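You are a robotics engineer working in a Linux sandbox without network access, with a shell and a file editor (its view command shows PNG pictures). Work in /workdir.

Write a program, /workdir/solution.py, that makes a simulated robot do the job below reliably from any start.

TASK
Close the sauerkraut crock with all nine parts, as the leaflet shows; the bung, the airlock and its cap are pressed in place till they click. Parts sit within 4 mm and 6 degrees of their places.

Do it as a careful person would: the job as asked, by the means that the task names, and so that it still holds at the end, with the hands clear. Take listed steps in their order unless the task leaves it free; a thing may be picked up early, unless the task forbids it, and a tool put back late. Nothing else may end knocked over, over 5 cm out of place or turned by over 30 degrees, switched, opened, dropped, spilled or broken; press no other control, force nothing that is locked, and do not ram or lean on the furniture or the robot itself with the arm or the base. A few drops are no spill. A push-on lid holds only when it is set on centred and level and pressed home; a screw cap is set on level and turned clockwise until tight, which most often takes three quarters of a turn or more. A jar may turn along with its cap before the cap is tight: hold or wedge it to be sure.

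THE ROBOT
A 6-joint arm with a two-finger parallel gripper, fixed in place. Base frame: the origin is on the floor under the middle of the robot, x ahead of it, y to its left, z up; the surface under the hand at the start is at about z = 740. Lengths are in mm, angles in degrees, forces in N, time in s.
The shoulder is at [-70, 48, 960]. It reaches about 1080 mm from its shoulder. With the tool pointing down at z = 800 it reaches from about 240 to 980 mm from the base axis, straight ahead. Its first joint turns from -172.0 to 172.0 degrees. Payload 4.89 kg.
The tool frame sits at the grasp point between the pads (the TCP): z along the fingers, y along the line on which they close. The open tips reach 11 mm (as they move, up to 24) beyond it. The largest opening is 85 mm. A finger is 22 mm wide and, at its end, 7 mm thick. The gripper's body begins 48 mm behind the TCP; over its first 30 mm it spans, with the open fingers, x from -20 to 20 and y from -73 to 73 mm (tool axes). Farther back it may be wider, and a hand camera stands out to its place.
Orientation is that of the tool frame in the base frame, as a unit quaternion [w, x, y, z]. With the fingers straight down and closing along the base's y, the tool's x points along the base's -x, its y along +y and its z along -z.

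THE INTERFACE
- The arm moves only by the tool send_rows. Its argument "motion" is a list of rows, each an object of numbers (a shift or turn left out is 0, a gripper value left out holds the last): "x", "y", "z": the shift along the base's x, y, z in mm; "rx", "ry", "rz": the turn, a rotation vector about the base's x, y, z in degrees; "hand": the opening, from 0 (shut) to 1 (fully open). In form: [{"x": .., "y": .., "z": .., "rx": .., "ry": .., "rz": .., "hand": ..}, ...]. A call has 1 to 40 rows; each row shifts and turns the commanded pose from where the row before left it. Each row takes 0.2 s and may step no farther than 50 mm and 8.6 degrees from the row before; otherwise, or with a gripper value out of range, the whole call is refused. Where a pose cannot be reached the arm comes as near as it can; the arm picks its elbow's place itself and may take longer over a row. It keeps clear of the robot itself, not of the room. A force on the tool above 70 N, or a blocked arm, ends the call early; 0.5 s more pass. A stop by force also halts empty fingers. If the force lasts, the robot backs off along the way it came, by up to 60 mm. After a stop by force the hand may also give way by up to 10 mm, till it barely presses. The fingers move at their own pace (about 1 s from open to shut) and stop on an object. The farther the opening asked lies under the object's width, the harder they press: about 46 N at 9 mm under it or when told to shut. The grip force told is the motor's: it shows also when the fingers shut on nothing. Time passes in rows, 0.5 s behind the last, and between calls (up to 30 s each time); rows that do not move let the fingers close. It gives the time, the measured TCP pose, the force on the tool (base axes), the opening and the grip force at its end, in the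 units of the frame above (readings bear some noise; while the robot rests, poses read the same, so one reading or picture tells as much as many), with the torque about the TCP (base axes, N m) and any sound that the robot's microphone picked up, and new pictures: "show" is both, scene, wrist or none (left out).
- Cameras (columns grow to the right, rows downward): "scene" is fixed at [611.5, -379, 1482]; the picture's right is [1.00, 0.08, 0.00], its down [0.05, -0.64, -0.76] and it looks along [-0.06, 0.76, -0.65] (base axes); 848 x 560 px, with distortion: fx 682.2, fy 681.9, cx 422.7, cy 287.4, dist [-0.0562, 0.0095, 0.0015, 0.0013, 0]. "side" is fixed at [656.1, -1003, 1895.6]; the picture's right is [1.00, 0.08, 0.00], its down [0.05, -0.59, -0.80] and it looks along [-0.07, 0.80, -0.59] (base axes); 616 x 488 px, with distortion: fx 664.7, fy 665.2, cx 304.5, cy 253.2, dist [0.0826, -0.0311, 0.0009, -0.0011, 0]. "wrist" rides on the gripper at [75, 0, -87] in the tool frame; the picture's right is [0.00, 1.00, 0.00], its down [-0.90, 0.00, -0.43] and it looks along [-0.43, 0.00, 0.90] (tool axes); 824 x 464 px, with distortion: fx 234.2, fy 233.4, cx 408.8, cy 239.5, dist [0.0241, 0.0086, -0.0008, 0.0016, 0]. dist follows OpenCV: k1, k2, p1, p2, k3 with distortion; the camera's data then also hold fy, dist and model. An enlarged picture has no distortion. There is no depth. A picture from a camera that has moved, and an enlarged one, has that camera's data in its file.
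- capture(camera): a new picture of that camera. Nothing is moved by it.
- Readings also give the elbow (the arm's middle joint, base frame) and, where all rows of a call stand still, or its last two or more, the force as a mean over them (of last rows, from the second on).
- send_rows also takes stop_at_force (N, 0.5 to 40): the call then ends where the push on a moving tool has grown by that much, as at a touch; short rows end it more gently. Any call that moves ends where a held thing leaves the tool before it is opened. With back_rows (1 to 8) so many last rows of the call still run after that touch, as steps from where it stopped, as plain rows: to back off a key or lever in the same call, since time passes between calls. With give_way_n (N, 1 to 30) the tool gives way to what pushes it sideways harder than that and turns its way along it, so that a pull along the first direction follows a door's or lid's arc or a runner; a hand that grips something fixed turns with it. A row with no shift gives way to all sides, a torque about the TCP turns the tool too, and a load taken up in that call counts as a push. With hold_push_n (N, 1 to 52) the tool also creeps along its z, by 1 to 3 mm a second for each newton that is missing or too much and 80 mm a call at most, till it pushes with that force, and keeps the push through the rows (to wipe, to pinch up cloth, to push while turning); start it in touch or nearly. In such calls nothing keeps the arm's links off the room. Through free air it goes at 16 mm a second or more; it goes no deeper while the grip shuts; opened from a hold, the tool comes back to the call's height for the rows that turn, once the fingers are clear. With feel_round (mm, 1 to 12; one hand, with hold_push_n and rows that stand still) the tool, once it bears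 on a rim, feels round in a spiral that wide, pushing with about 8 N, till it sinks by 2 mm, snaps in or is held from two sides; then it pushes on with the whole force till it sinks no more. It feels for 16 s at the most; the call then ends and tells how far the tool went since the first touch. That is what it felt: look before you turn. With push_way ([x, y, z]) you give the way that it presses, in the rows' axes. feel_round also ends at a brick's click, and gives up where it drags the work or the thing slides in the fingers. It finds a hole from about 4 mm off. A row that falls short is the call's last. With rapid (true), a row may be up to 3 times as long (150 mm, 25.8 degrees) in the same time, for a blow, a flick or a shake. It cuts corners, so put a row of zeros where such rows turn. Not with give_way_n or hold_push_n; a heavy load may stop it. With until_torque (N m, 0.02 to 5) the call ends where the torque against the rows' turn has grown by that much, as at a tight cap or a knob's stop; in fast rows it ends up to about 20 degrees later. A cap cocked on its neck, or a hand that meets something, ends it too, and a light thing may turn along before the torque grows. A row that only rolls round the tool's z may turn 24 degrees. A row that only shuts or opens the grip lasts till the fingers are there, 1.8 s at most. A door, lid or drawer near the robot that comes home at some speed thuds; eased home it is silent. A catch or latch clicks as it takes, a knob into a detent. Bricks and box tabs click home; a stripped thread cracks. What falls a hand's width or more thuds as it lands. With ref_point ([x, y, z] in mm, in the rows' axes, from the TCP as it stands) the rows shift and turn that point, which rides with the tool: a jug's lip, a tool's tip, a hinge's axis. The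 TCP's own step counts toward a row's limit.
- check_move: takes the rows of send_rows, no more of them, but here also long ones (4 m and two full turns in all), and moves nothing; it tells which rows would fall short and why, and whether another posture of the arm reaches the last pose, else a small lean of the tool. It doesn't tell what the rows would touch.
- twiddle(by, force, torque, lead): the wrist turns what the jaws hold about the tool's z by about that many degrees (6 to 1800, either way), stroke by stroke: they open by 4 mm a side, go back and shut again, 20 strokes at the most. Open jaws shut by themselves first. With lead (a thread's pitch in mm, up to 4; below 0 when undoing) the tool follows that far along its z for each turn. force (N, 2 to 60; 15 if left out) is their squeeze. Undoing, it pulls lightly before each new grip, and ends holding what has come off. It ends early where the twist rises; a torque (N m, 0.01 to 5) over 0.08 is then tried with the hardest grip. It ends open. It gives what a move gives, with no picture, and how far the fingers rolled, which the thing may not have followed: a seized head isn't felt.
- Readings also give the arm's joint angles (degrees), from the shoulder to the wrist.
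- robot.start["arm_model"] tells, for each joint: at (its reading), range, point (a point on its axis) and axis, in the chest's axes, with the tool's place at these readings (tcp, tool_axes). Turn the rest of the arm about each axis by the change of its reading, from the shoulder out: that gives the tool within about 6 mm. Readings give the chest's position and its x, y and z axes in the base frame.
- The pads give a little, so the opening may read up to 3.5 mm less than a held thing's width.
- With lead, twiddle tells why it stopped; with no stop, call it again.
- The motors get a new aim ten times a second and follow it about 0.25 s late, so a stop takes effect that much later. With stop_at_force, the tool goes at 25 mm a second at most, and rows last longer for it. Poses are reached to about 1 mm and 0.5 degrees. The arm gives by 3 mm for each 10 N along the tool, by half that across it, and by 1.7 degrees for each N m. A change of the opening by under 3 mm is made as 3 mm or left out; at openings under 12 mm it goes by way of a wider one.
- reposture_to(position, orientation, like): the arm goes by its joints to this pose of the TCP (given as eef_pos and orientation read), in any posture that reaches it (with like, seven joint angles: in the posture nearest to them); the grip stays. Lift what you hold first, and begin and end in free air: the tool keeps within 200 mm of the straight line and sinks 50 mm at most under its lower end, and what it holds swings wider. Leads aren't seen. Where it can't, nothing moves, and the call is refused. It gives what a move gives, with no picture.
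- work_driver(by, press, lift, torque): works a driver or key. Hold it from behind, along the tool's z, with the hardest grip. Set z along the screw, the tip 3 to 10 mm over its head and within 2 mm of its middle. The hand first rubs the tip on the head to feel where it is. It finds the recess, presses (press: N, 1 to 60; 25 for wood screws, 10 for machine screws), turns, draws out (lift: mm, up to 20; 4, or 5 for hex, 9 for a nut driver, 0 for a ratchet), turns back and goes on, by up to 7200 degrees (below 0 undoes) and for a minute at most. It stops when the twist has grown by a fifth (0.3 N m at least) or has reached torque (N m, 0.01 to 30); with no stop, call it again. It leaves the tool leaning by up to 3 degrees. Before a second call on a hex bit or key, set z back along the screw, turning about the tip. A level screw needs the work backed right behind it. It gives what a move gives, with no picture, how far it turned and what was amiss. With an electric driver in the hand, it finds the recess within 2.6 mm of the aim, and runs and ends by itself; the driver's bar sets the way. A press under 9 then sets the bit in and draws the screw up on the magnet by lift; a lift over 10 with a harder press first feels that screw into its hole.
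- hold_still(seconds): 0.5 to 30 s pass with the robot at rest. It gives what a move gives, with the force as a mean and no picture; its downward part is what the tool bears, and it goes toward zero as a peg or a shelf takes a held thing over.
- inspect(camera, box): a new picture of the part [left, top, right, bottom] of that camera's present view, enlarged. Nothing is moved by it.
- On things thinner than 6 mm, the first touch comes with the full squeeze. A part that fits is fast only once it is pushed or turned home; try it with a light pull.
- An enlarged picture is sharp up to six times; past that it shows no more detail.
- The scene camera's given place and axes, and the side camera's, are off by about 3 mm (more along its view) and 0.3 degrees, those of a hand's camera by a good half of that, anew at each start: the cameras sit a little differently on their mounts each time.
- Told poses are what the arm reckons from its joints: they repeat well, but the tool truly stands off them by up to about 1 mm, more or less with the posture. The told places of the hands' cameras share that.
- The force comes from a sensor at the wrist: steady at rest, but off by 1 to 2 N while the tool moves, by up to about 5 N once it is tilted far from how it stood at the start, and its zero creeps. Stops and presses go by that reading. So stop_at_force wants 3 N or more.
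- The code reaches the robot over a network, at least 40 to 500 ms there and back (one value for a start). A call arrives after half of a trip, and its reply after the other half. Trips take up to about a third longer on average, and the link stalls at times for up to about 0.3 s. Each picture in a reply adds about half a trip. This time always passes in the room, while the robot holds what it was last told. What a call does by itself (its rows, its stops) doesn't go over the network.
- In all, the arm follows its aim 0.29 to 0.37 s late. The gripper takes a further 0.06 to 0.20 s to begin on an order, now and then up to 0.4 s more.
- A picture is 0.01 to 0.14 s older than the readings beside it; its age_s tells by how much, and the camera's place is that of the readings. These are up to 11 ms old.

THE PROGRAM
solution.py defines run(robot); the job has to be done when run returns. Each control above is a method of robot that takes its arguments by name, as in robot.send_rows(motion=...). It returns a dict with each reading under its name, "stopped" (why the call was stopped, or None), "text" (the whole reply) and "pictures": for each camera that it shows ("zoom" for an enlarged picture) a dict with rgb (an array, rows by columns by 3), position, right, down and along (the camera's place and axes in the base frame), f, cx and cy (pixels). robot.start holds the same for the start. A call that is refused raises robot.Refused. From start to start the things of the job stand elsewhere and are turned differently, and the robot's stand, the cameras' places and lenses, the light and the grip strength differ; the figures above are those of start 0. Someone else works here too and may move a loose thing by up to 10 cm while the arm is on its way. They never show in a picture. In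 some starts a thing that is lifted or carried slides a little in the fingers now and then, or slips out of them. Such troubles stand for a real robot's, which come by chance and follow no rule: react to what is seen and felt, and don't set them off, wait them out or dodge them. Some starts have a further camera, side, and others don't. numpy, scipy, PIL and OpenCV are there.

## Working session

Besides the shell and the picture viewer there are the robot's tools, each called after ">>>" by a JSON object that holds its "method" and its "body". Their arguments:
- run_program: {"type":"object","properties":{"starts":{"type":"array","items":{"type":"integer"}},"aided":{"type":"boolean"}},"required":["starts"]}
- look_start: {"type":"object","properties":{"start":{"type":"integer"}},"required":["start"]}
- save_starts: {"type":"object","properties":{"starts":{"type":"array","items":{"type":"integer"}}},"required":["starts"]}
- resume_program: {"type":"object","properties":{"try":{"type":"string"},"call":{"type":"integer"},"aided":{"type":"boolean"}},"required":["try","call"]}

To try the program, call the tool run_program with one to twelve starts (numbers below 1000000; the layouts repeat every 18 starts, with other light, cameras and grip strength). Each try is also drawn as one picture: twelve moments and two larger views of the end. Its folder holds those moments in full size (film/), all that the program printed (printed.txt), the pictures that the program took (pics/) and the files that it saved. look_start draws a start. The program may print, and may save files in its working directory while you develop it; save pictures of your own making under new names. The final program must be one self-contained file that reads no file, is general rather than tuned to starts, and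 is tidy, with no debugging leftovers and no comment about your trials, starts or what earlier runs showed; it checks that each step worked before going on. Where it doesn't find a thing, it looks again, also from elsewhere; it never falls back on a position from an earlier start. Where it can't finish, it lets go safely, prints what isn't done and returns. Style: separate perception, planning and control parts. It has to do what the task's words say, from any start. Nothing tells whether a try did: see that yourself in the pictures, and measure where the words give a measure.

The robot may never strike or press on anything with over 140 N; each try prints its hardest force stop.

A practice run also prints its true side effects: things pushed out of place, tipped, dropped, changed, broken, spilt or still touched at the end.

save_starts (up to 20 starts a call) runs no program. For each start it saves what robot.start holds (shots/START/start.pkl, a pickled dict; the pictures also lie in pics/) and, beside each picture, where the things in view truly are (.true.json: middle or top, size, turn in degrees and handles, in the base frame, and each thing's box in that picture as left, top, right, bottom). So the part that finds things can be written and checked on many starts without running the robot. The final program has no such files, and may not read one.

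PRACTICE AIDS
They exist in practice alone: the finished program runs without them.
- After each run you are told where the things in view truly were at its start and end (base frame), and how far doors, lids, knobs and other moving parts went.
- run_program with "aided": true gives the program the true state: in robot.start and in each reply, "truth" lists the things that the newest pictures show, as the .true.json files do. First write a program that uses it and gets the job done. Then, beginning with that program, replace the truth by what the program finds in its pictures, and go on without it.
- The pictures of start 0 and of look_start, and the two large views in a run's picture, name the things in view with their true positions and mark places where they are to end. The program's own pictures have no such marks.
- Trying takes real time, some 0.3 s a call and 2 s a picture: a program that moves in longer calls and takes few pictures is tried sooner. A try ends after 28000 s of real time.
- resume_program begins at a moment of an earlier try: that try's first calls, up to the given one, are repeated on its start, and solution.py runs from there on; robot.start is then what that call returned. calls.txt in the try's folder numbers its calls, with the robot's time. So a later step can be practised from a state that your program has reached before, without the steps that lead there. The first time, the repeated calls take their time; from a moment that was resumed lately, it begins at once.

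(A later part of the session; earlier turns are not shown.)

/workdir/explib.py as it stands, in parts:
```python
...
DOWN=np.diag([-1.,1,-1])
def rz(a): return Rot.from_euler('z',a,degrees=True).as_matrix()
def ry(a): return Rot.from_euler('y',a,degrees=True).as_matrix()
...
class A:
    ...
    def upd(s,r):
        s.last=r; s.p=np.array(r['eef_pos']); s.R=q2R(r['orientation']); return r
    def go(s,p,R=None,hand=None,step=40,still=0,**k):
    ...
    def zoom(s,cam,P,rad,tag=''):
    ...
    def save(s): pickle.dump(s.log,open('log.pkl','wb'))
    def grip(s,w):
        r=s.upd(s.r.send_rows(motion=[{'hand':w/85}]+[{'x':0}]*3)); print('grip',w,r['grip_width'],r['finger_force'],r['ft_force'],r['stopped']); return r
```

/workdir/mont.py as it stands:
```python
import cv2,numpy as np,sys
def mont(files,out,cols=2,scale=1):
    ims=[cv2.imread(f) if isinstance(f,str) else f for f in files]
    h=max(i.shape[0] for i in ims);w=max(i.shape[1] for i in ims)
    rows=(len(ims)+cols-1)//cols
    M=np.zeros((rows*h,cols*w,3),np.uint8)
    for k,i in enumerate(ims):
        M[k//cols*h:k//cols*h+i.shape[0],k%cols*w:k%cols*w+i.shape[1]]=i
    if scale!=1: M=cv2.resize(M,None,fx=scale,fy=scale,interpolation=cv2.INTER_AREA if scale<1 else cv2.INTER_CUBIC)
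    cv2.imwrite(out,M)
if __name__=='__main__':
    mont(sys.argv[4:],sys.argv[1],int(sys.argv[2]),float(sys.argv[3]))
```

>>> {"method": "run_program", "body": {"starts": [15]}}

```text
start 15: the program ran to its end; ended at 136 s after 89 calls; force stops 1, the hardest at 103 N; side effects: none; picture: runs/004_start15/film.png
truly, at the start (base frame, mm): sauerkraut crock middle [559.0, 629.0, 804.0], turned -45.0 degrees; press plate middle [479.0, 805.0, 770.0], turned -45.0 degrees; half-moon weight middle [382.0, 565.0, 764.0], turned -167.0 degrees; half-moon weight middle [402.0, 932.0, 769.0], turned -45.0 degrees; crock seal middle [308.0, 817.0, 757.0], turned -45.0 degrees; crock lid middle [820.0, 532.0, 770.0], turned 23.0 degrees; airlock float middle [648.0, 303.0, 751.0], turned -52.0 degrees; rubber bung middle [669.0, 414.0, 764.0], turned -112.0 degrees; airlock middle [831.0, 308.0, 786.0], turned -45.0 degrees; airlock cap middle [735.0, 245.0, 755.0], turned 58.0 degrees
truly, at the end (base frame, mm): sauerkraut crock middle [506.0, 670.0, 804.0], turned 4.0 degrees; press plate middle [477.0, 794.0, 812.0], turned -35.0 degrees; half-moon weight middle [382.0, 565.0, 764.0], turned -167.0 degrees; half-moon weight middle [402.0, 932.0, 769.0], turned -45.0 degrees; crock seal middle [308.0, 817.0, 757.0], turned -45.0 degrees; crock lid middle [820.0, 531.0, 770.0], turned 23.0 degrees; airlock float middle [648.0, 303.0, 751.0], turned -52.0 degrees; rubber bung middle [639.0, 432.0, 764.0], turned -97.0 degrees; airlock middle [831.0, 307.0, 786.0], turned -44.0 degrees; airlock cap middle [735.0, 245.0, 755.0], turned 58.0 degrees; crock leaflet middle [615.0, 912.0, 873.0], turned -45.0 degrees; green work board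 middle [580.0, 608.0, 754.0], turned -45.0 degrees; checked towel middle [179.0, 986.0, 764.0], its own corners [[46.0, 975.0, 745.0], [157.0, 973.0, 741.0], [257.0, 1075.0, 741.0], [280.0, 934.0, 742.0]], 16% lying open
[-0.2, 5.2, 6.1] None
go [479. 805. 897.] err [ 0.1  1.9 -1.7] [ 1.1  0.5 -0.1] None [0.3, 4.0, -1.4] 16.0 51.0 {'mean force': [0.05, 3.39, -1.59]}
go [ 479.  805. 1000.] err [ -0.4  -2.3 -83.9] [ 0.7  0.  -0.1] None [0.3, -0.4, -0.5] 16.0 51.0 {'out of reach, approached as far as the arm can': 'row 1 (row 1: joint 3 at its end (1 is at the shoulder); short by 12.0 mm and 0.0 degrees)'}
go [ 520.  480. 1080.] err [ 0.1 -0.4  1.6] [ 0.3  0.2 -0. ] None [1.2, -1.5, -0.1] 16.0 50.7 {}
go [479. 805. 920.] err [ 0.3 -9.4  1.8] [ 0.1  0.9 -0.1] None [0.3, -1.1, -1.8] 16.0 51.6 {'out of reach, approached as far as the arm can': 'row 10 (row 10: joint 3 at its end (1 is at the shoulder); short by 10.0 mm and 1.0 degrees)'}
go [479. 805. 827.] err [-2.7 -0.8 24.3] [-0.8 -0.3  0. ] stopped in row 3: the force on the tool passed its limit at 103 N (the readings are from after the stop); the commanded pose is now the measured one [0.4, 0.4, 4.6] 0.0 40.3 {'stops so far': '1, the hardest at 103 N', 'stopped in row 3': 'the force on the tool passed its limit at 103 N (the readings are from after the stop); the commanded pose is now the measured one'}
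go [479. 805. 797.] err [-2.3 -0.3 54.3] [-0.8 -0.3  0. ] stopped in row 2: the force on the tool changed by as much as was asked; the commanded pose now lies on the row's line, as far along as the tool got [0.6, -0.5, -0.2] 4.0 0.0 {'stops so far': '1, the hardest at 103 N', 'stopped in row 2': "the force on the tool changed by as much as was asked; the commanded pose now lies on the row's line, as far along as the tool got"}
grip 34 34.0 0.0 [0.5, -0.8, -0.6] None
go [479. 805. 920.] err [ -1.   -2.2 -11.6] [ 0.2 -0.3  0. ] None [0.6, -0.6, -0.4] 34.0 0.1 {'out of reach, approached as far as the arm can': 'row 2 (row 2: joint 3 at its end (1 is at the shoulder); short by 12.0 mm and 0.0 degrees)', 'stops so far': '1, the hardest at 103 N'}
time: 136.2
eef_pos: [478.0, 802.8, 908.4]
orientation: [0.003, 0.0, 1.0, 0.002]
ft_force: [0.6, -0.6, -0.4]
ft_torque: [0.08, 0.1, -0.01]
grip_width: 34.0
finger_force: 0.1
joint angles: [54.0, 74.4, 0.0, 4.5, 79.2, 90.1, 54.0]
elbow: [295.0, 335.1, 1074.0]
out of reach, approached as far as the arm can: row 2 (row 2: joint 3 at its end (1 is at the shoulder); short by 12.0 mm and 0.0 degrees)
joints allow a turn about the tool's z of: [120.0, -220.0]
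chest position: [0.0, 0.1, 960.2]
chest axes: [[1.0, 0.0, 0.0], [0.0, 1.0, 0.0], [0.0, 0.0, 1.0]]
stops so far: 1, the hardest at 103 N
```

```bash
cd /workdir; cut -c1-230 runs/004_start15/printed.txt | sed -n 8,75p | grep -v "960\.\] err\|1000\.\] err" | head -60; python3 - <<'E'
import pickle,cv2
from mont import mont
L=pickle.load(open('runs/004_start15/log.pkl','rb'))
ims=[l['pic']['rgb'][:,:,::-1] for l in L]
def crop(i):
    h,w=i.shape[:2]; c=i[:, (w-h)//2:(w+h)//2]; return cv2.resize(c,(420,420))
mont([crop(i) for i in ims[:]],'v/a.png',4)
print([(i,l['tag'],l['cam']) for i,l in enumerate(L)])
E
```

```text
go [ 520.  480. 1080.] err [-0.3  0.  -0.3] [-0.1 -0.1  0.2] None [1.2, -1.1, 0.3] 0.0 41.8 {}
go [ 520.  480. 1080.] err [-0.1 -0.2 -0.1] [ 0.2  0.1 -0.1] None [-0.2, -0.4, 0.0] 0.0 41.4 {}
go [669. 414. 910.] err [ 0.9  0.5 -0.1] [ 0.1  0.2 -0.1] None [0.1, 0.0, 0.7] 50.0 0.2 {}
go [669. 414. 820.] err [-0.2 -0.2  0.3] [ 0.  -0.3  0.3] None [0.2, -0.1, -0.4] 50.0 0.0 {}
go [669. 414. 790.] err [ 0.   0.1 -0.6] [ 0.1  0.1 -0.1] None [0.2, -0.3, 0.6] 50.0 0.0 {}
grip 20 23.9 26.3 [0.5, -0.3, 0.6] None
go [669. 414. 890.] err [-0.3 -0.2 -0.1] [-0.3 -0.1 -0.1] stopped in row 8: the held thing left the tool; the commanded pose is now the measured one [1.0, 0.0, -0.2] 19.6 0.1 {'mean force': [0.47, -0.01, -0.08], 'stopped in row 8'
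go [ 520.  480. 1080.] err [-0.3  0.4  0. ] [ 0.1 -0.4 -0.2] None [1.2, -1.9, 0.4] 19.6 0.0 {}
go [ 520.  480. 1080.] err [ 0.7  0.  -4.6] [-0.2 -1.7 -0.2] None [1.7, -2.4, -0.2] 19.6 0.1 {'out of reach, approached as far as the arm can': 'row 4 (row 4: joint 3 at its end (1 is at the shoulder); short by 4.0 mm and 1.0 degr
go [ 520.  480. 1080.] err [ 0.5 -0.2  0.6] [ 0.1 -0.1  0.1] None [0.1, -0.3, 0.2] 19.6 0.0 {}
go [669. 414. 920.] err [ 0.  -0.5 -1.2] [-0.1  0.1  0. ] None [0.3, -0.6, -0.1] 19.6 0.0 {}
go [669. 414. 820.] err [-0.2  0.7 -0.1] [ 0.3 -0.3  0.2] None [0.4, 0.0, -0.1] 19.6 0.0 {}
go [669. 414. 790.] err [-0.3  0.   0.4] [-0.2  0.1 -0.3] None [0.2, -0.9, 0.5] 19.6 0.1 {}
grip 50 50.8 0.0 [0.4, -0.3, 0.0] None
go [669. 414. 920.] err [ 0.  -0.2  0.1] [-0.1 -0.1  0.2] None [0.3, -0.7, -1.0] 50.8 0.0 {}
go [831. 308. 910.] err [ 0.4 -0.4  0.2] [ 0.   0.3 -0.2] None [0.4, -0.8, -0.6] 56.9 0.0 {}
go [831. 308. 860.] err [-0.1 -0.2  0.2] [ 0.3 -0.3  0.3] None [0.4, -0.2, 0.1] 56.9 0.0 {}
go [831. 308. 830.] err [ 0.1 -0.1 -0.6] [ 0.   0.2 -0.2] None [0.4, -0.2, -0.1] 56.9 0.1 {}
grip 26 34.7 42.2 [0.4, 0.2, 0.3] None
go [831. 308. 930.] err [-0.5  0.2 -0.5] [ 0.   0.2 -0.2] None [0.4, 0.1, 0.2] 34.7 41.5 {'mean force': [0.19, -0.19, 0.06]}
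go [ 520.  480. 1080.] err [-0.1  0.4  0.2] [-0.3  0.   0.1] None [1.4, -1.4, 0.2] 34.7 41.8 {}
go [ 520.  480. 1080.] err [-0.5 -0.9 -4.1] [ 0.1 -1.  -0.1] None [2.0, -3.3, -0.3] 34.7 41.3 {'out of reach, approached as far as the arm can': 'row 4 (row 4: joint 3 at its end (1 is at the shoulder); short by 4.0 mm and 1.0 deg
go [ 520.  480. 1080.] err [ 0.5 -0.1  0. ] [ 0.3  0.3 -0.1] None [0.3, -1.2, -0.6] 34.7 41.5 {}
go [831. 308. 920.] err [-0.3  0.7  0. ] [ 0.1  0.  -0.1] None [0.9, -0.4, -0.2] 34.7 41.6 {}
go [831. 308. 860.] err [ 0.8 -0.9  0. ] [-0.3 -0.1  0.5] None [1.0, -0.4, -0.1] 34.7 41.2 {}
go [831. 308. 830.] err [-0.7 -0.5 14.6] [ 0.1  0.  -0.1] stopped in row 6: the force on the tool changed by as much as was asked; the commanded pose now lies on the row's line, as far along as the tool got [0.6, -0.1, 0.4] 34.7 4
grip 56 55.6 0.0 [0.7, -0.5, -0.1] None
go [831. 308. 920.] err [-0.7  0.6  0.3] [ 0.1  0.  -0.1] None [0.2, -0.4, -0.8] 55.6 0.0 {}
go [820. 532. 910.] err [  1.1 -45.2   1. ] [-0.2 -0.1  0. ] None [1.0, -0.5, -0.2] 64.1 0.0 {'out of reach, approached as far as the arm can': 'row 5 (row 5: joint 3 at its end (1 is at the shoulder); short by 7.0 mm and 0.0 degr
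go [820. 532. 828.] err [ -1.  -20.6  36.7] [ 0.3 -0.2 -0.1] None [0.3, -0.5, -0.4] 64.1 0.1 {'out of reach, approached as far as the arm can': 'row 2 (row 2: joint 3 at its end (1 is at the shoulder); short by 11.0 mm and 0.0 deg
go [820. 532. 798.] err [-1.9 -4.4 10.2] [ 0.2 -0.3  0.3] None [0.4, -0.4, -0.2] 64.1 0.0 {'out of reach, approached as far as the arm can': 'row 7 (row 7: joint 3 at its end (1 is at the shoulder); short by 10.0 mm and 0.0 degree
grip 34 34.0 0.6 [-0.8, 0.3, 6.2] None
go [820. 532. 898.] err [ -3.   -5.2 -73.9] [ 0.3 -0.5  0.3] None [0.4, -0.5, 0.2] 33.7 0.0 {'out of reach, approached as far as the arm can': 'row 2 (row 2: joint 3 at its end (1 is at the shoulder); short by 18.0 mm and 0.0 degr
go [ 520.  480. 1080.] err [-0.7 -0.4  0.3] [ 0.2 -0.1 -0.4] None [1.2, -1.8, 0.3] 34.0 0.0 {}
go [ 520.  480. 1080.] err [-0.9 -0.1 -4.4] [-0.4 -1.6 -0.1] None [1.8, -2.5, 0.0] 33.7 0.1 {'out of reach, approached as far as the arm can': 'row 4 (row 4: joint 3 at its end (1 is at the shoulder); short by 4.0 mm and 1.0 degre
go [ 520.  480. 1080.] err [ 1.2  0.6 -0.7] [-0.3 -0.1 -0.1] None [0.4, -1.1, 0.7] 33.7 0.0 {}
go [820. 532. 920.] err [-40.4  -7.   20.1] [ 0.3  1.6 -0.8] None [0.0, -0.2, -0.4] 33.7 0.1 {'out of reach, approached as far as the arm can': 'row 8 (row 8: joint 3 at its end (1 is at the shoulder); short by 7.0 mm and 0.0 degr
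go [820. 532. 828.] err [-14.6  -3.9  36.2] [ 0.3  0.3 -0.1] None [0.4, 0.4, 0.0] 33.7 0.0 {'out of reach, approached as far as the arm can': 'row 3 (row 3: joint 3 at its end (1 is at the shoulder); short by 40.0 mm and 0.0 degre
go [820. 532. 798.] err [-5.1 -2.2 14.5] [ 0.3 -0.2 -0.1] stopped in row 14: the force on the tool changed by as much as was asked; the commanded pose now lies on the row's line, as far along as the tool got [0.4, -0.4, 0.1] 33.7 
grip 64 64.1 0.1 [0.6, -0.4, 0.0] None
go [820. 532. 920.] err [ -5.8  -3.3 -84.9] [ 0.3 -0.5 -0.1] None [0.9, -0.2, -0.6] 64.1 0.0 {'out of reach, approached as far as the arm can': 'row 1 (row 1: joint 3 at its end (1 is at the shoulder); short by 13.0 mm and 0.0 deg
go [479. 805. 910.] err [-0.8 -1.5 -0.8] [ 0.2 -0.3  0.1] None [0.4, 0.2, -0.5] 34.0 0.1 {}
go [479. 805. 827.] err [1.2 1.6 1.2] [-0.1  0.3  0. ] None [0.8, -0.3, -0.2] 34.0 0.1 {}
go [479. 805. 797.] err [-1.3  0.6  5. ] [-1.3 -0.5  0.3] None [1.1, 8.4, 8.8] 33.7 0.1 {}
grip 4 16.0 51.0 [-0.2, 5.2, 6.1] None
go [479. 805. 897.] err [ 0.1  1.9 -1.7] [ 1.1  0.5 -0.1] None [0.3, 4.0, -1.4] 16.0 51.0 {'mean force': [0.05, 3.39, -1.59]}
go [ 520.  480. 1080.] err [ 0.1 -0.4  1.6] [ 0.3  0.2 -0. ] None [1.2, -1.5, -0.1] 16.0 50.7 {}
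go [479. 805. 920.] err [ 0.3 -9.4  1.8] [ 0.1  0.9 -0.1] None [0.3, -1.1, -1.8] 16.0 51.6 {'out of reach, approached as far as the arm can': 'row 10 (row 10: joint 3 at its end (1 is at the shoulder); short by 10.0 mm and 1.0 deg
go [479. 805. 827.] err [-2.7 -0.8 24.3] [-0.8 -0.3  0. ] stopped in row 3: the force on the tool passed its limit at 103 N (the readings are from after the stop); the commanded pose is now the measured one [0.4, 0.4, 4.6] 0.0 40.
go [479. 805. 797.] err [-2.3 -0.3 54.3] [-0.8 -0.3  0. ] stopped in row 2: the force on the tool changed by as much as was asked; the commanded pose now lies on the row's line, as far along as the tool got [0.6, -0.5, -0.2] 4.0 0
grip 34 34.0 0.0 [0.5, -0.8, -0.6] None
go [479. 805. 920.] err [ -1.   -2.2 -11.6] [ 0.2 -0.3  0. ] None [0.6, -0.6, -0.4] 34.0 0.1 {'out of reach, approached as far as the arm can': 'row 2 (row 2: joint 3 at its end (1 is at the shoulder); short by 12.0 mm and 0.0 deg
time: 136.2
eef_pos: [478.0, 802.8, 908.4]
orientation: [0.003, 0.0, 1.0, 0.002]
ft_force: [0.6, -0.6, -0.4]
ft_torque: [0.08, 0.1, -0.01]
grip_width: 34.0
[(0, 'open', 'scene'), (1, 'open', 'wrist'), (2, 'open side', 'scene'), (3, 'shut', 'scene'), (4, 'shut side', 'scene'), (5, 'bung', 'scene'), (6, 'bung', 'scene'), (7, 'bung', 'scene'), (8, 'bung', 'wrist'), (9, 'airlock', 'scene'), (10, 'airlock', 'scene'), (11, 'airlock', 'scene'), (12, 'airlock', 'wrist'), (13, 'lid', 'scene'), (14, 'lid', 'scene'), (15, 'lid', 'scene'), (16, 'lid', 'wrist'), (17, 'plate', 'scene'), (18, 'plate', 'wrist')]
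```

View /workdir/v/a.png

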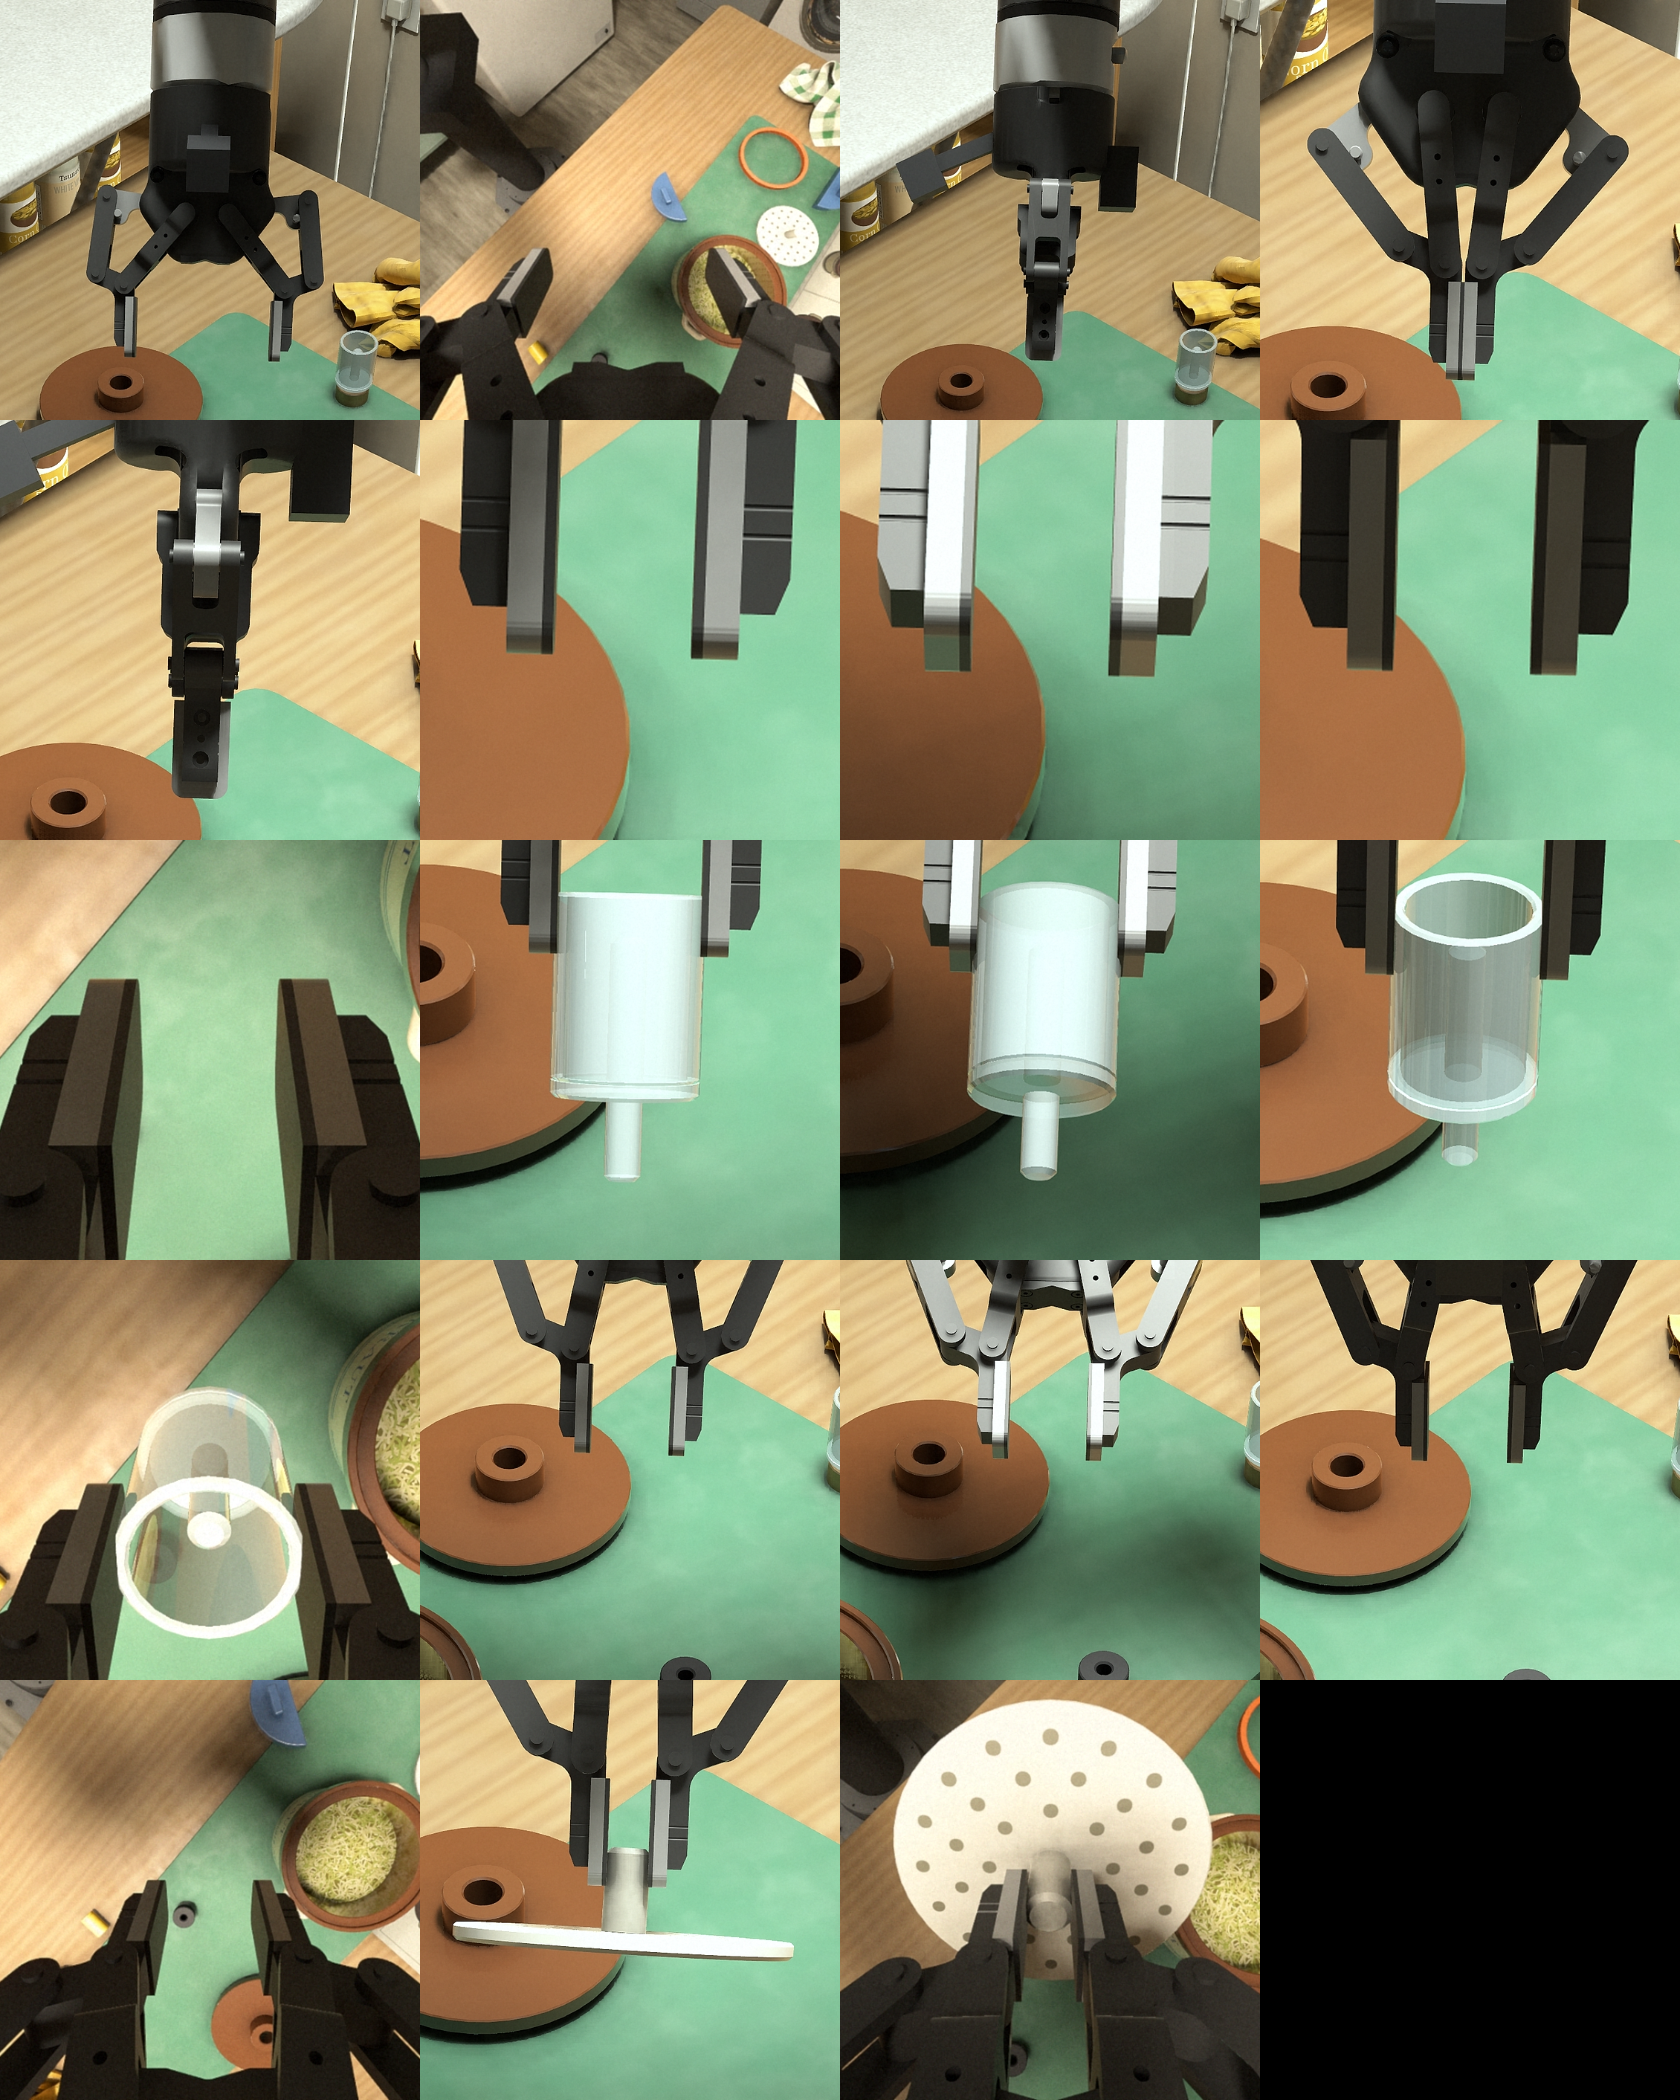

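View /workdir/runs/004_start15/film.png

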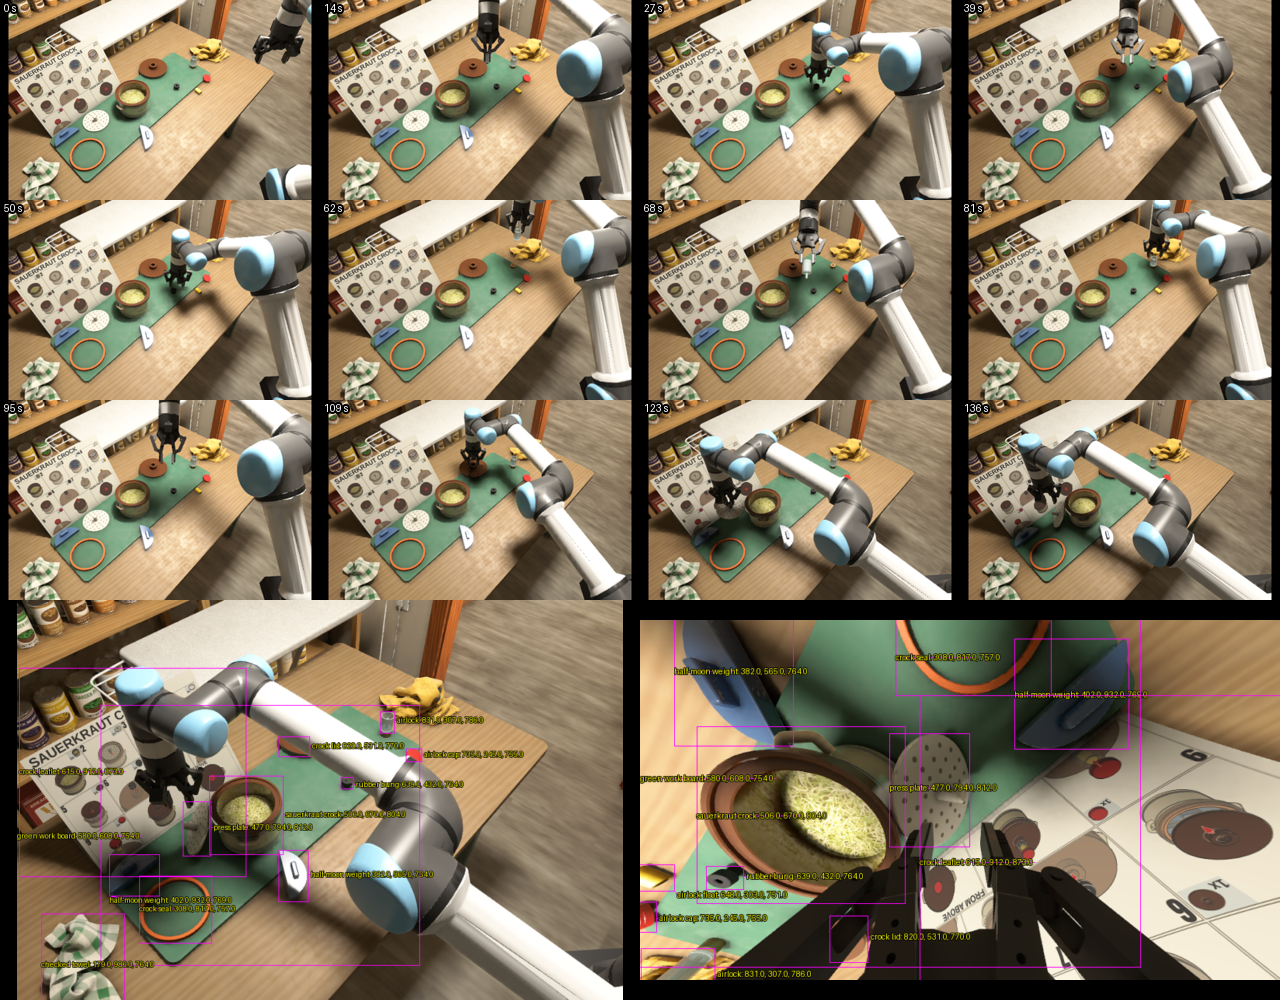

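```bash
cd /workdir; ls runs/004_start15/film; python3 - <<'E'
import pickle,numpy as np
for s in (0,1,7,12,15):
    m=pickle.load(open(f'shots/{s}/start.pkl','rb'))['arm_model']; print(m['point'][0],m['range'])
L=pickle.load(open('runs/004_start15/log.pkl','rb'))
for l in L:
    if l['cam']=='wrist':
        z=l['pic']; print((l['R'].T@(z['position']-l['p'])).round(2),(l['R'].T@z['along']).round(4),(l['R'].T@z['right']).round(4))
E
```

```text
00_0s.png
01_14s.png
02_27s.png
03_39s.png
04_50s.png
05_62s.png
06_68s.png
07_81s.png
08_95s.png
09_109s.png
10_123s.png
11_136s.png
[60.0, 0.0, 0.0] [[-170.0, 170.0], [-95.0, 112.0], [0.0, 0.0], [2.0, 164.0], [-66.0, 273.0], [-170.0, 170.0], [-175.0, 175.0]]
[60.0, 0.0, 0.0] [[-170.0, 170.0], [-95.0, 112.0], [0.0, 0.0], [2.0, 164.0], [-66.0, 273.0], [-170.0, 170.0], [-175.0, 175.0]]
[60.0, 0.0, 0.0] [[-170.0, 170.0], [-95.0, 112.0], [0.0, 0.0], [2.0, 164.0], [-66.0, 273.0], [-170.0, 170.0], [-175.0, 175.0]]
[60.0, 0.0, 0.0] [[-170.0, 170.0], [-95.0, 112.0], [0.0, 0.0], [2.0, 164.0], [-66.0, 273.0], [-170.0, 170.0], [-175.0, 175.0]]
[60.0, 0.0, 0.0] [[-170.0, 170.0], [-95.0, 112.0], [0.0, 0.0], [2.0, 164.0], [-66.0, 273.0], [-170.0, 170.0], [-175.0, 175.0]]
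[ 74.25  -0.54 -87.22] [-4.262e-01  8.000e-04  9.046e-01] [ 2.e-04  1.e+00 -7.e-04]
[ 75.67   0.29 -87.57] [-0.4295 -0.0011  0.903 ] [6.0e-04 1.0e+00 1.5e-03]
[ 75.56   0.28 -87.77] [-0.4297  0.      0.903 ] [9.e-04 1.e+00 4.e-04]
[ 75.67   0.35 -87.79] [-4.298e-01 -5.000e-04  9.029e-01] [3.0000e-04 1.0001e+00 7.0000e-04]
[ 75.21   0.34 -87.43] [-4.294e-01 -2.000e-04  9.031e-01] [-4.e-04  1.e+00  1.e-04]
```

```bash
cd /workdir
cat explib.py > solution.py; cat >> solution.py <<'E'
def run(robot):
    a=A(robot)
    cam=robot.start['pictures']['scene']
    a.go([500,300,1000],DOWN)
    for i in range(3): r=a.upd(robot.send_rows(motion=[{'x':0}])); print('zero',r['eef_pos'],r['orientation'],r['time'])
    for i in range(6): r=a.upd(robot.send_rows(motion=[{'x':0.2}])); print('x+.2',r['eef_pos'],r['orientation'])
    for i in range(6): r=a.upd(robot.send_rows(motion=[{'x':-0.2}])); print('x-.2',r['eef_pos'],r['orientation'])
    for i in range(4):
        for d in (30,-30):
            r=a.upd(robot.send_rows(motion=[{'y':d}]*2)); p=r['eef_pos']; r=a.upd(robot.send_rows(motion=[{'y':0}])); print('y',d,p,r['eef_pos'],r['orientation'])
    S=np.array([430,400,1050.]); v=S-cam['position']; v/=np.linalg.norm(v)
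    def show(n,rad,off,tilts=(0,)):
        a.go([a.cp[0],a.cp[1],960]); a.go(S,DOWN,still=1); a.zoom('wrist',a.p+a.R@off,rad,n)
        for t in tilts:
            x=v; y=np.cross([0,0,-1],x); y/=np.linalg.norm(y); z=np.cross(x,y)
            R=np.c_[x,y,z]@ry(t)
            a.go(S,R@rz(180),still=1) ; a.zoom('scene',a.p+a.R@off,rad,n)
        a.go(S,DOWN)
    def true(n,k=0):
        r=robot.capture(camera='scene'); return [t for t in r['truth'] if t['name']==n][k]
    for n,w,dz,rad,off,yaw in [('rubber bung',30,8,30,20,0),('airlock cap',43,6,35,22,0),('airlock float',21,10,30,30,0),('crock lid',44,15,90,30,0),('half-moon weight',12,12,70,25,-49)]:
        t=true(n); P=np.array(t['centre']); P[2]=t['foot_top_z'][1]; R=rz(yaw)@DOWN
        g=P+[0,0,24-dz]
        a.go([a.cp[0],a.cp[1],930]);a.go([P[0],P[1],930],R,hand=w+25); a.go(g+[0,0,50],still=1); a.zoom('wrist',P,rad,n+' table');a.zoom('scene',P,rad,n+' table'); a.go(g,step=5,stop_at_force=8); a.grip(w-10); a.go(g+[0,0,100],step=20,still=3)
        show(n,rad,[0,0,off],(0,-25))
        a.go([P[0],P[1],930],R); a.go(g+[0,0,30]); a.go(g+[0,0,0],step=5,stop_at_force=6); a.grip(w+20); a.go([P[0],P[1],920])
    P=np.array([459,271,850.])
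    a.go([a.cp[0],a.cp[1],980]); a.grip(85)
    for yaw in (-60,30,120):
        R=rz(yaw)@DOWN
        a.go(P+[0,0,120]+R@[70,0,0],R,still=1); a.zoom('wrist',P,100,'crock')
    a.zoom('scene',P,100,'crock')
    a.save()
E
```

```text
(no output)
```

>>> {"method": "run_program", "body": {"starts": [4], "aided": true}}

```text
start 4: the program ran to its end; ended at 256 s after 151 calls; force stops 0; side effects: none; picture: runs/005_start4/film.png
truly, at the start (base frame, mm): sauerkraut crock middle [459.0, 271.0, 800.0], turned 58.0 degrees; press plate middle [556.0, 476.0, 770.0], turned 68.0 degrees; half-moon weight middle [375.0, 450.0, 769.0], turned 131.0 degrees; half-moon weight middle [401.0, 720.0, 769.0], turned -45.0 degrees; crock seal middle [307.0, 605.0, 757.0], turned -45.0 degrees; crock lid middle [761.0, 342.0, 770.0], turned 167.0 degrees; airlock float middle [672.0, 214.0, 769.0], turned -109.0 degrees; rubber bung middle [706.0, 33.0, 752.0], turned 41.0 degrees; airlock middle [688.0, 102.0, 770.0], turned -88.0 degrees; airlock cap middle [791.0, 44.0, 758.0], turned 73.0 degrees
truly, at the end (base frame, mm): sauerkraut crock middle [459.0, 271.0, 800.0], turned 58.0 degrees; press plate middle [556.0, 476.0, 770.0], turned 68.0 degrees; half-moon weight middle [372.0, 449.0, 769.0], turned 131.0 degrees; half-moon weight middle [402.0, 720.0, 769.0], turned -45.0 degrees; crock seal middle [307.0, 605.0, 757.0], turned -45.0 degrees; crock lid middle [762.0, 341.0, 770.0], turned 166.0 degrees; airlock float middle [673.0, 214.0, 769.0], turned -109.0 degrees; rubber bung middle [706.0, 33.0, 752.0], turned 42.0 degrees; airlock middle [677.0, 52.0, 758.0], turned -87.0 degrees; airlock cap middle [791.0, 44.0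, 758.0], turned 73.0 degrees; green work board middle [580.0, 396.0, 754.0], turned -45.0 degrees
rr [-0.3  0.  -0.1] [ 0.  -0.1  0.2] None [0.9, -0.6, -6.4] 42.8 58.8 {}
go [ 430.  400. 1050.] err [0.6 0.1 0.2] [-0.3 -0.2 -0.2] None [1.7, -2.6, -7.1] 42.8 57.5 {}
go [ 430.  400. 1050.] err [-0.8  0.5  0.1] [0.2 0.3 0. ] None [-0.4, 0.7, -4.6] 42.8 57.6 {}
go [761. 342. 930.] err [ 0.8 -0.2 -0.3] [-0.1 -0.1  0.1] None [-0.1, 0.2, -5.3] 42.8 57.7 {}
go [761. 342. 828.] err [0.  0.4 0.2] [-0.1 -0.1  0.1] None [-0.4, 0.3, -5.2] 42.8 57.7 {}
go [761. 342. 798.] err [ 0.4 -0.8  2. ] [-0.1  0.1  0.1] None [1.7, -0.7, -2.5] 42.5 57.2 {}
grip 64 63.9 0.0 [-0.4, -0.2, 0.3] None
go [761. 342. 920.] err [-0.5  0.2  1. ] [-0.1  0.   0.1] None [0.1, 0.3, 0.2] 63.9 0.1 {}
go [761. 342. 930.] err [ 0.6  0.1 -0.9] [ 0.3  0.  -0.5] None [0.1, 0.4, -0.5] 63.9 0.0 {}
go [375. 450. 930.] err [ 1.4 -1.   0.7] [-0.5  0.1  0.3] None [0.1, -0.3, -0.1] 37.1 0.1 {}
go [375. 450. 848.] err [-0.7  0.1 -0.6] [ 0.1 -0.  -0.2] None [0.4, -0.6, 0.9] 37.1 0.1 {}
go [375. 450. 798.] err [ 0.8 -0.2  0.7] [ 0.1 -0.  -0.2] None [0.2, 0.0, -0.3] 37.1 0.0 {}
grip 2 11.9 53.3 [0.2, 0.2, -0.3] None
go [375. 450. 898.] err [-0.2 -0.1 -0.1] [ 0.2  0.1 -0.2] None [0.1, -0.4, -2.4] 11.9 53.2 {'mean force': [-0.01, -0.47, -2.14]}
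go [375. 450. 960.] err [-0.3 -0.1 -0.2] [ 0.2  0.1 -0.2] None [-0.2, 0.2, -2.1] 11.9 52.7 {}
go [ 430.  400. 1050.] err [0.6 0.8 0.1] [ 0.  -0.5  0. ] None [-0.9, 0.7, -2.4] 11.9 52.5 {}
go [ 430.  400. 1050.] err [-1.1 -0.1 -0.1] [-0.1 -0.  -0.1] None [1.3, -0.9, -4.2] 11.9 53.0 {}
go [ 430.  400. 1050.] err [ 0.5 -0.3 -0.1] [0.1 0.2 0.1] None [2.1, -2.0, -4.7] 11.9 52.9 {}
go [ 430.  400. 1050.] err [-0.5 -0.2  0.2] [-0.3  0.1  0.1] None [0.6, 0.7, -2.4] 11.9 52.9 {}
go [375. 450. 930.] err [ 0.   0.1 -0.4] [ 0.  0. -0.] None [-0.4, 0.7, -2.4] 11.9 52.5 {}
go [375. 450. 828.] err [ 0.  -0.1 -0.7] [ 0.  0. -0.] None [0.5, 0.6, -1.8] 11.9 53.5 {}
go [375. 450. 798.] err [-0.5  0.1  1. ] [ 0.  0. -0.] None [-0.7, 0.1, -1.2] 11.9 52.9 {}
grip 32 32.3 0.1 [-0.4, -0.2, -0.4] None
go [375. 450. 920.] err [-0.1 -0.2  1.1] [ 0.1 -0.  -0. ] None [0.1, 0.5, -0.2] 32.3 0.0 {}
go [375. 450. 980.] err [ 0.1 -0.5 -0.7] [ 0.  0. -0.] None [0.7, 0.2, -0.1] 32.3 0.1 {}
grip 85 85.3 0.0 [0.7, 0.8, 0.0] None
go [424.  331.6 970. ] err [ 0.1 -0.  -0.1] [-0.1 -0.2  0.4] None [-0.2, 0.0, 0.1] 85.3 0.1 {}
go [398.4 236.  970. ] err [ 0.2 -0.1  0.2] [ 0.1 -0.2 -0.1] None [-0.2, 0.9, -0.2] 85.3 0.1 {}
go [494.  210.4 970. ] err [0.  0.3 0.2] [-0.1 -0.2  0.1] None [-0.2, -0.1, -0.3] 85.3 0.0 {}
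```

```bash
cd /workdir; grep -v '^go' runs/005_start4/printed.txt | cut -c1-150; grep  'stopped\|reach' runs/005_start4/printed.txt | cut -c1-200;  python3 - <<'E'
import pickle,cv2
from mont import mont
L=pickle.load(open('runs/005_start4/log.pkl','rb'))
ims=[l['pic']['rgb'][:,:,::-1] for l in L]
def crop(i):
    h,w=i.shape[:2]; c=i[:, (w-h)//2:(w+h)//2]; return cv2.resize(c,(340,340),interpolation=cv2.INTER_AREA)
mont([crop(i) for i in ims[:]],'v/a.png',5)
E
```

```text
zero [500.0, 299.7, 999.7] [0.0, 0.0, 1.0, 0.0] 3.5
zero [500.0, 299.7, 999.7] [0.0, 0.0, 1.0, 0.0] 4.7
zero [500.0, 299.7, 999.7] [0.0, 0.0, 1.0, 0.0] 5.8
x+.2 [500.0, 299.7, 999.7] [0.0, 0.0, 1.0, 0.0]
x+.2 [500.0, 299.7, 999.7] [0.0, 0.0, 1.0, 0.0]
x+.2 [500.9, 299.7, 999.5] [-0.001, 0.0, 1.0, 0.0]
x+.2 [500.9, 299.7, 999.6] [0.0, 0.0, 1.0, 0.0]
x+.2 [500.9, 299.7, 999.6] [0.0, 0.0, 1.0, 0.0]
x+.2 [500.9, 299.7, 999.6] [0.0, 0.0, 1.0, 0.0]
x-.2 [500.9, 299.7, 999.6] [0.0, 0.0, 1.0, 0.0]
x-.2 [500.9, 299.7, 999.6] [0.0, 0.0, 1.0, 0.0]
x-.2 [500.9, 299.7, 999.6] [0.0, 0.0, 1.0, 0.0]
x-.2 [500.9, 299.7, 999.6] [0.0, 0.0, 1.0, 0.0]
x-.2 [499.8, 299.9, 999.9] [0.0, 0.0, 1.0, 0.0]
x-.2 [499.7, 299.9, 999.8] [0.0, 0.0, 1.0, 0.0]
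y 30 [499.7, 360.4, 999.8] [499.9, 360.0, 999.9] [0.0, 0.0, 1.0, 0.0]
y -30 [499.7, 299.9, 1000.0] [499.7, 300.1, 999.9] [0.0, 0.0, 1.0, 0.0]
y 30 [499.8, 359.7, 999.8] [499.8, 359.7, 999.7] [0.0, 0.0, 1.0, 0.0]
y -30 [500.0, 299.2, 999.9] [499.8, 299.6, 999.7] [0.0, 0.0, 1.0, 0.0]
y 30 [500.0, 360.5, 1000.0] [500.2, 360.1, 1000.2] [0.0, 0.0, 1.0, 0.0]
y -30 [500.3, 299.5, 1000.3] [500.2, 299.9, 1000.1] [0.0, 0.0, 1.0, 0.0]
y 30 [500.0, 360.1, 1000.1] [500.2, 359.6, 1000.2] [0.0, 0.0, 1.0, 0.0]
y -30 [499.9, 299.1, 1000.3] [499.8, 299.5, 1000.0] [0.0, 0.0, 1.0, 0.0]
grip 20 24.5 25.6 [-0.2, 0.9, 0.7] None
grip 50 50.3 0.0 [-0.2, 0.3, -0.3] None
grip 33 42.8 58.6 [0.0, 0.8, 0.4] None
grip 63 62.9 0.1 [0.5, 0.5, 0.4] None
grip 11 20.7 52.0 [0.3, 0.6, 0.0] None
grip 41 41.5 0.1 [-0.4, 0.6, -0.3] None
grip 34 42.8 59.4 [-1.1, -1.2, 2.6] None
grip 64 63.9 0.0 [-0.4, -0.2, 0.3] None
grip 2 11.9 53.3 [0.2, 0.2, -0.3] None
grip 32 32.3 0.1 [-0.4, -0.2, -0.4] None
grip 85 85.3 0.0 [0.7, 0.8, 0.0] None
```

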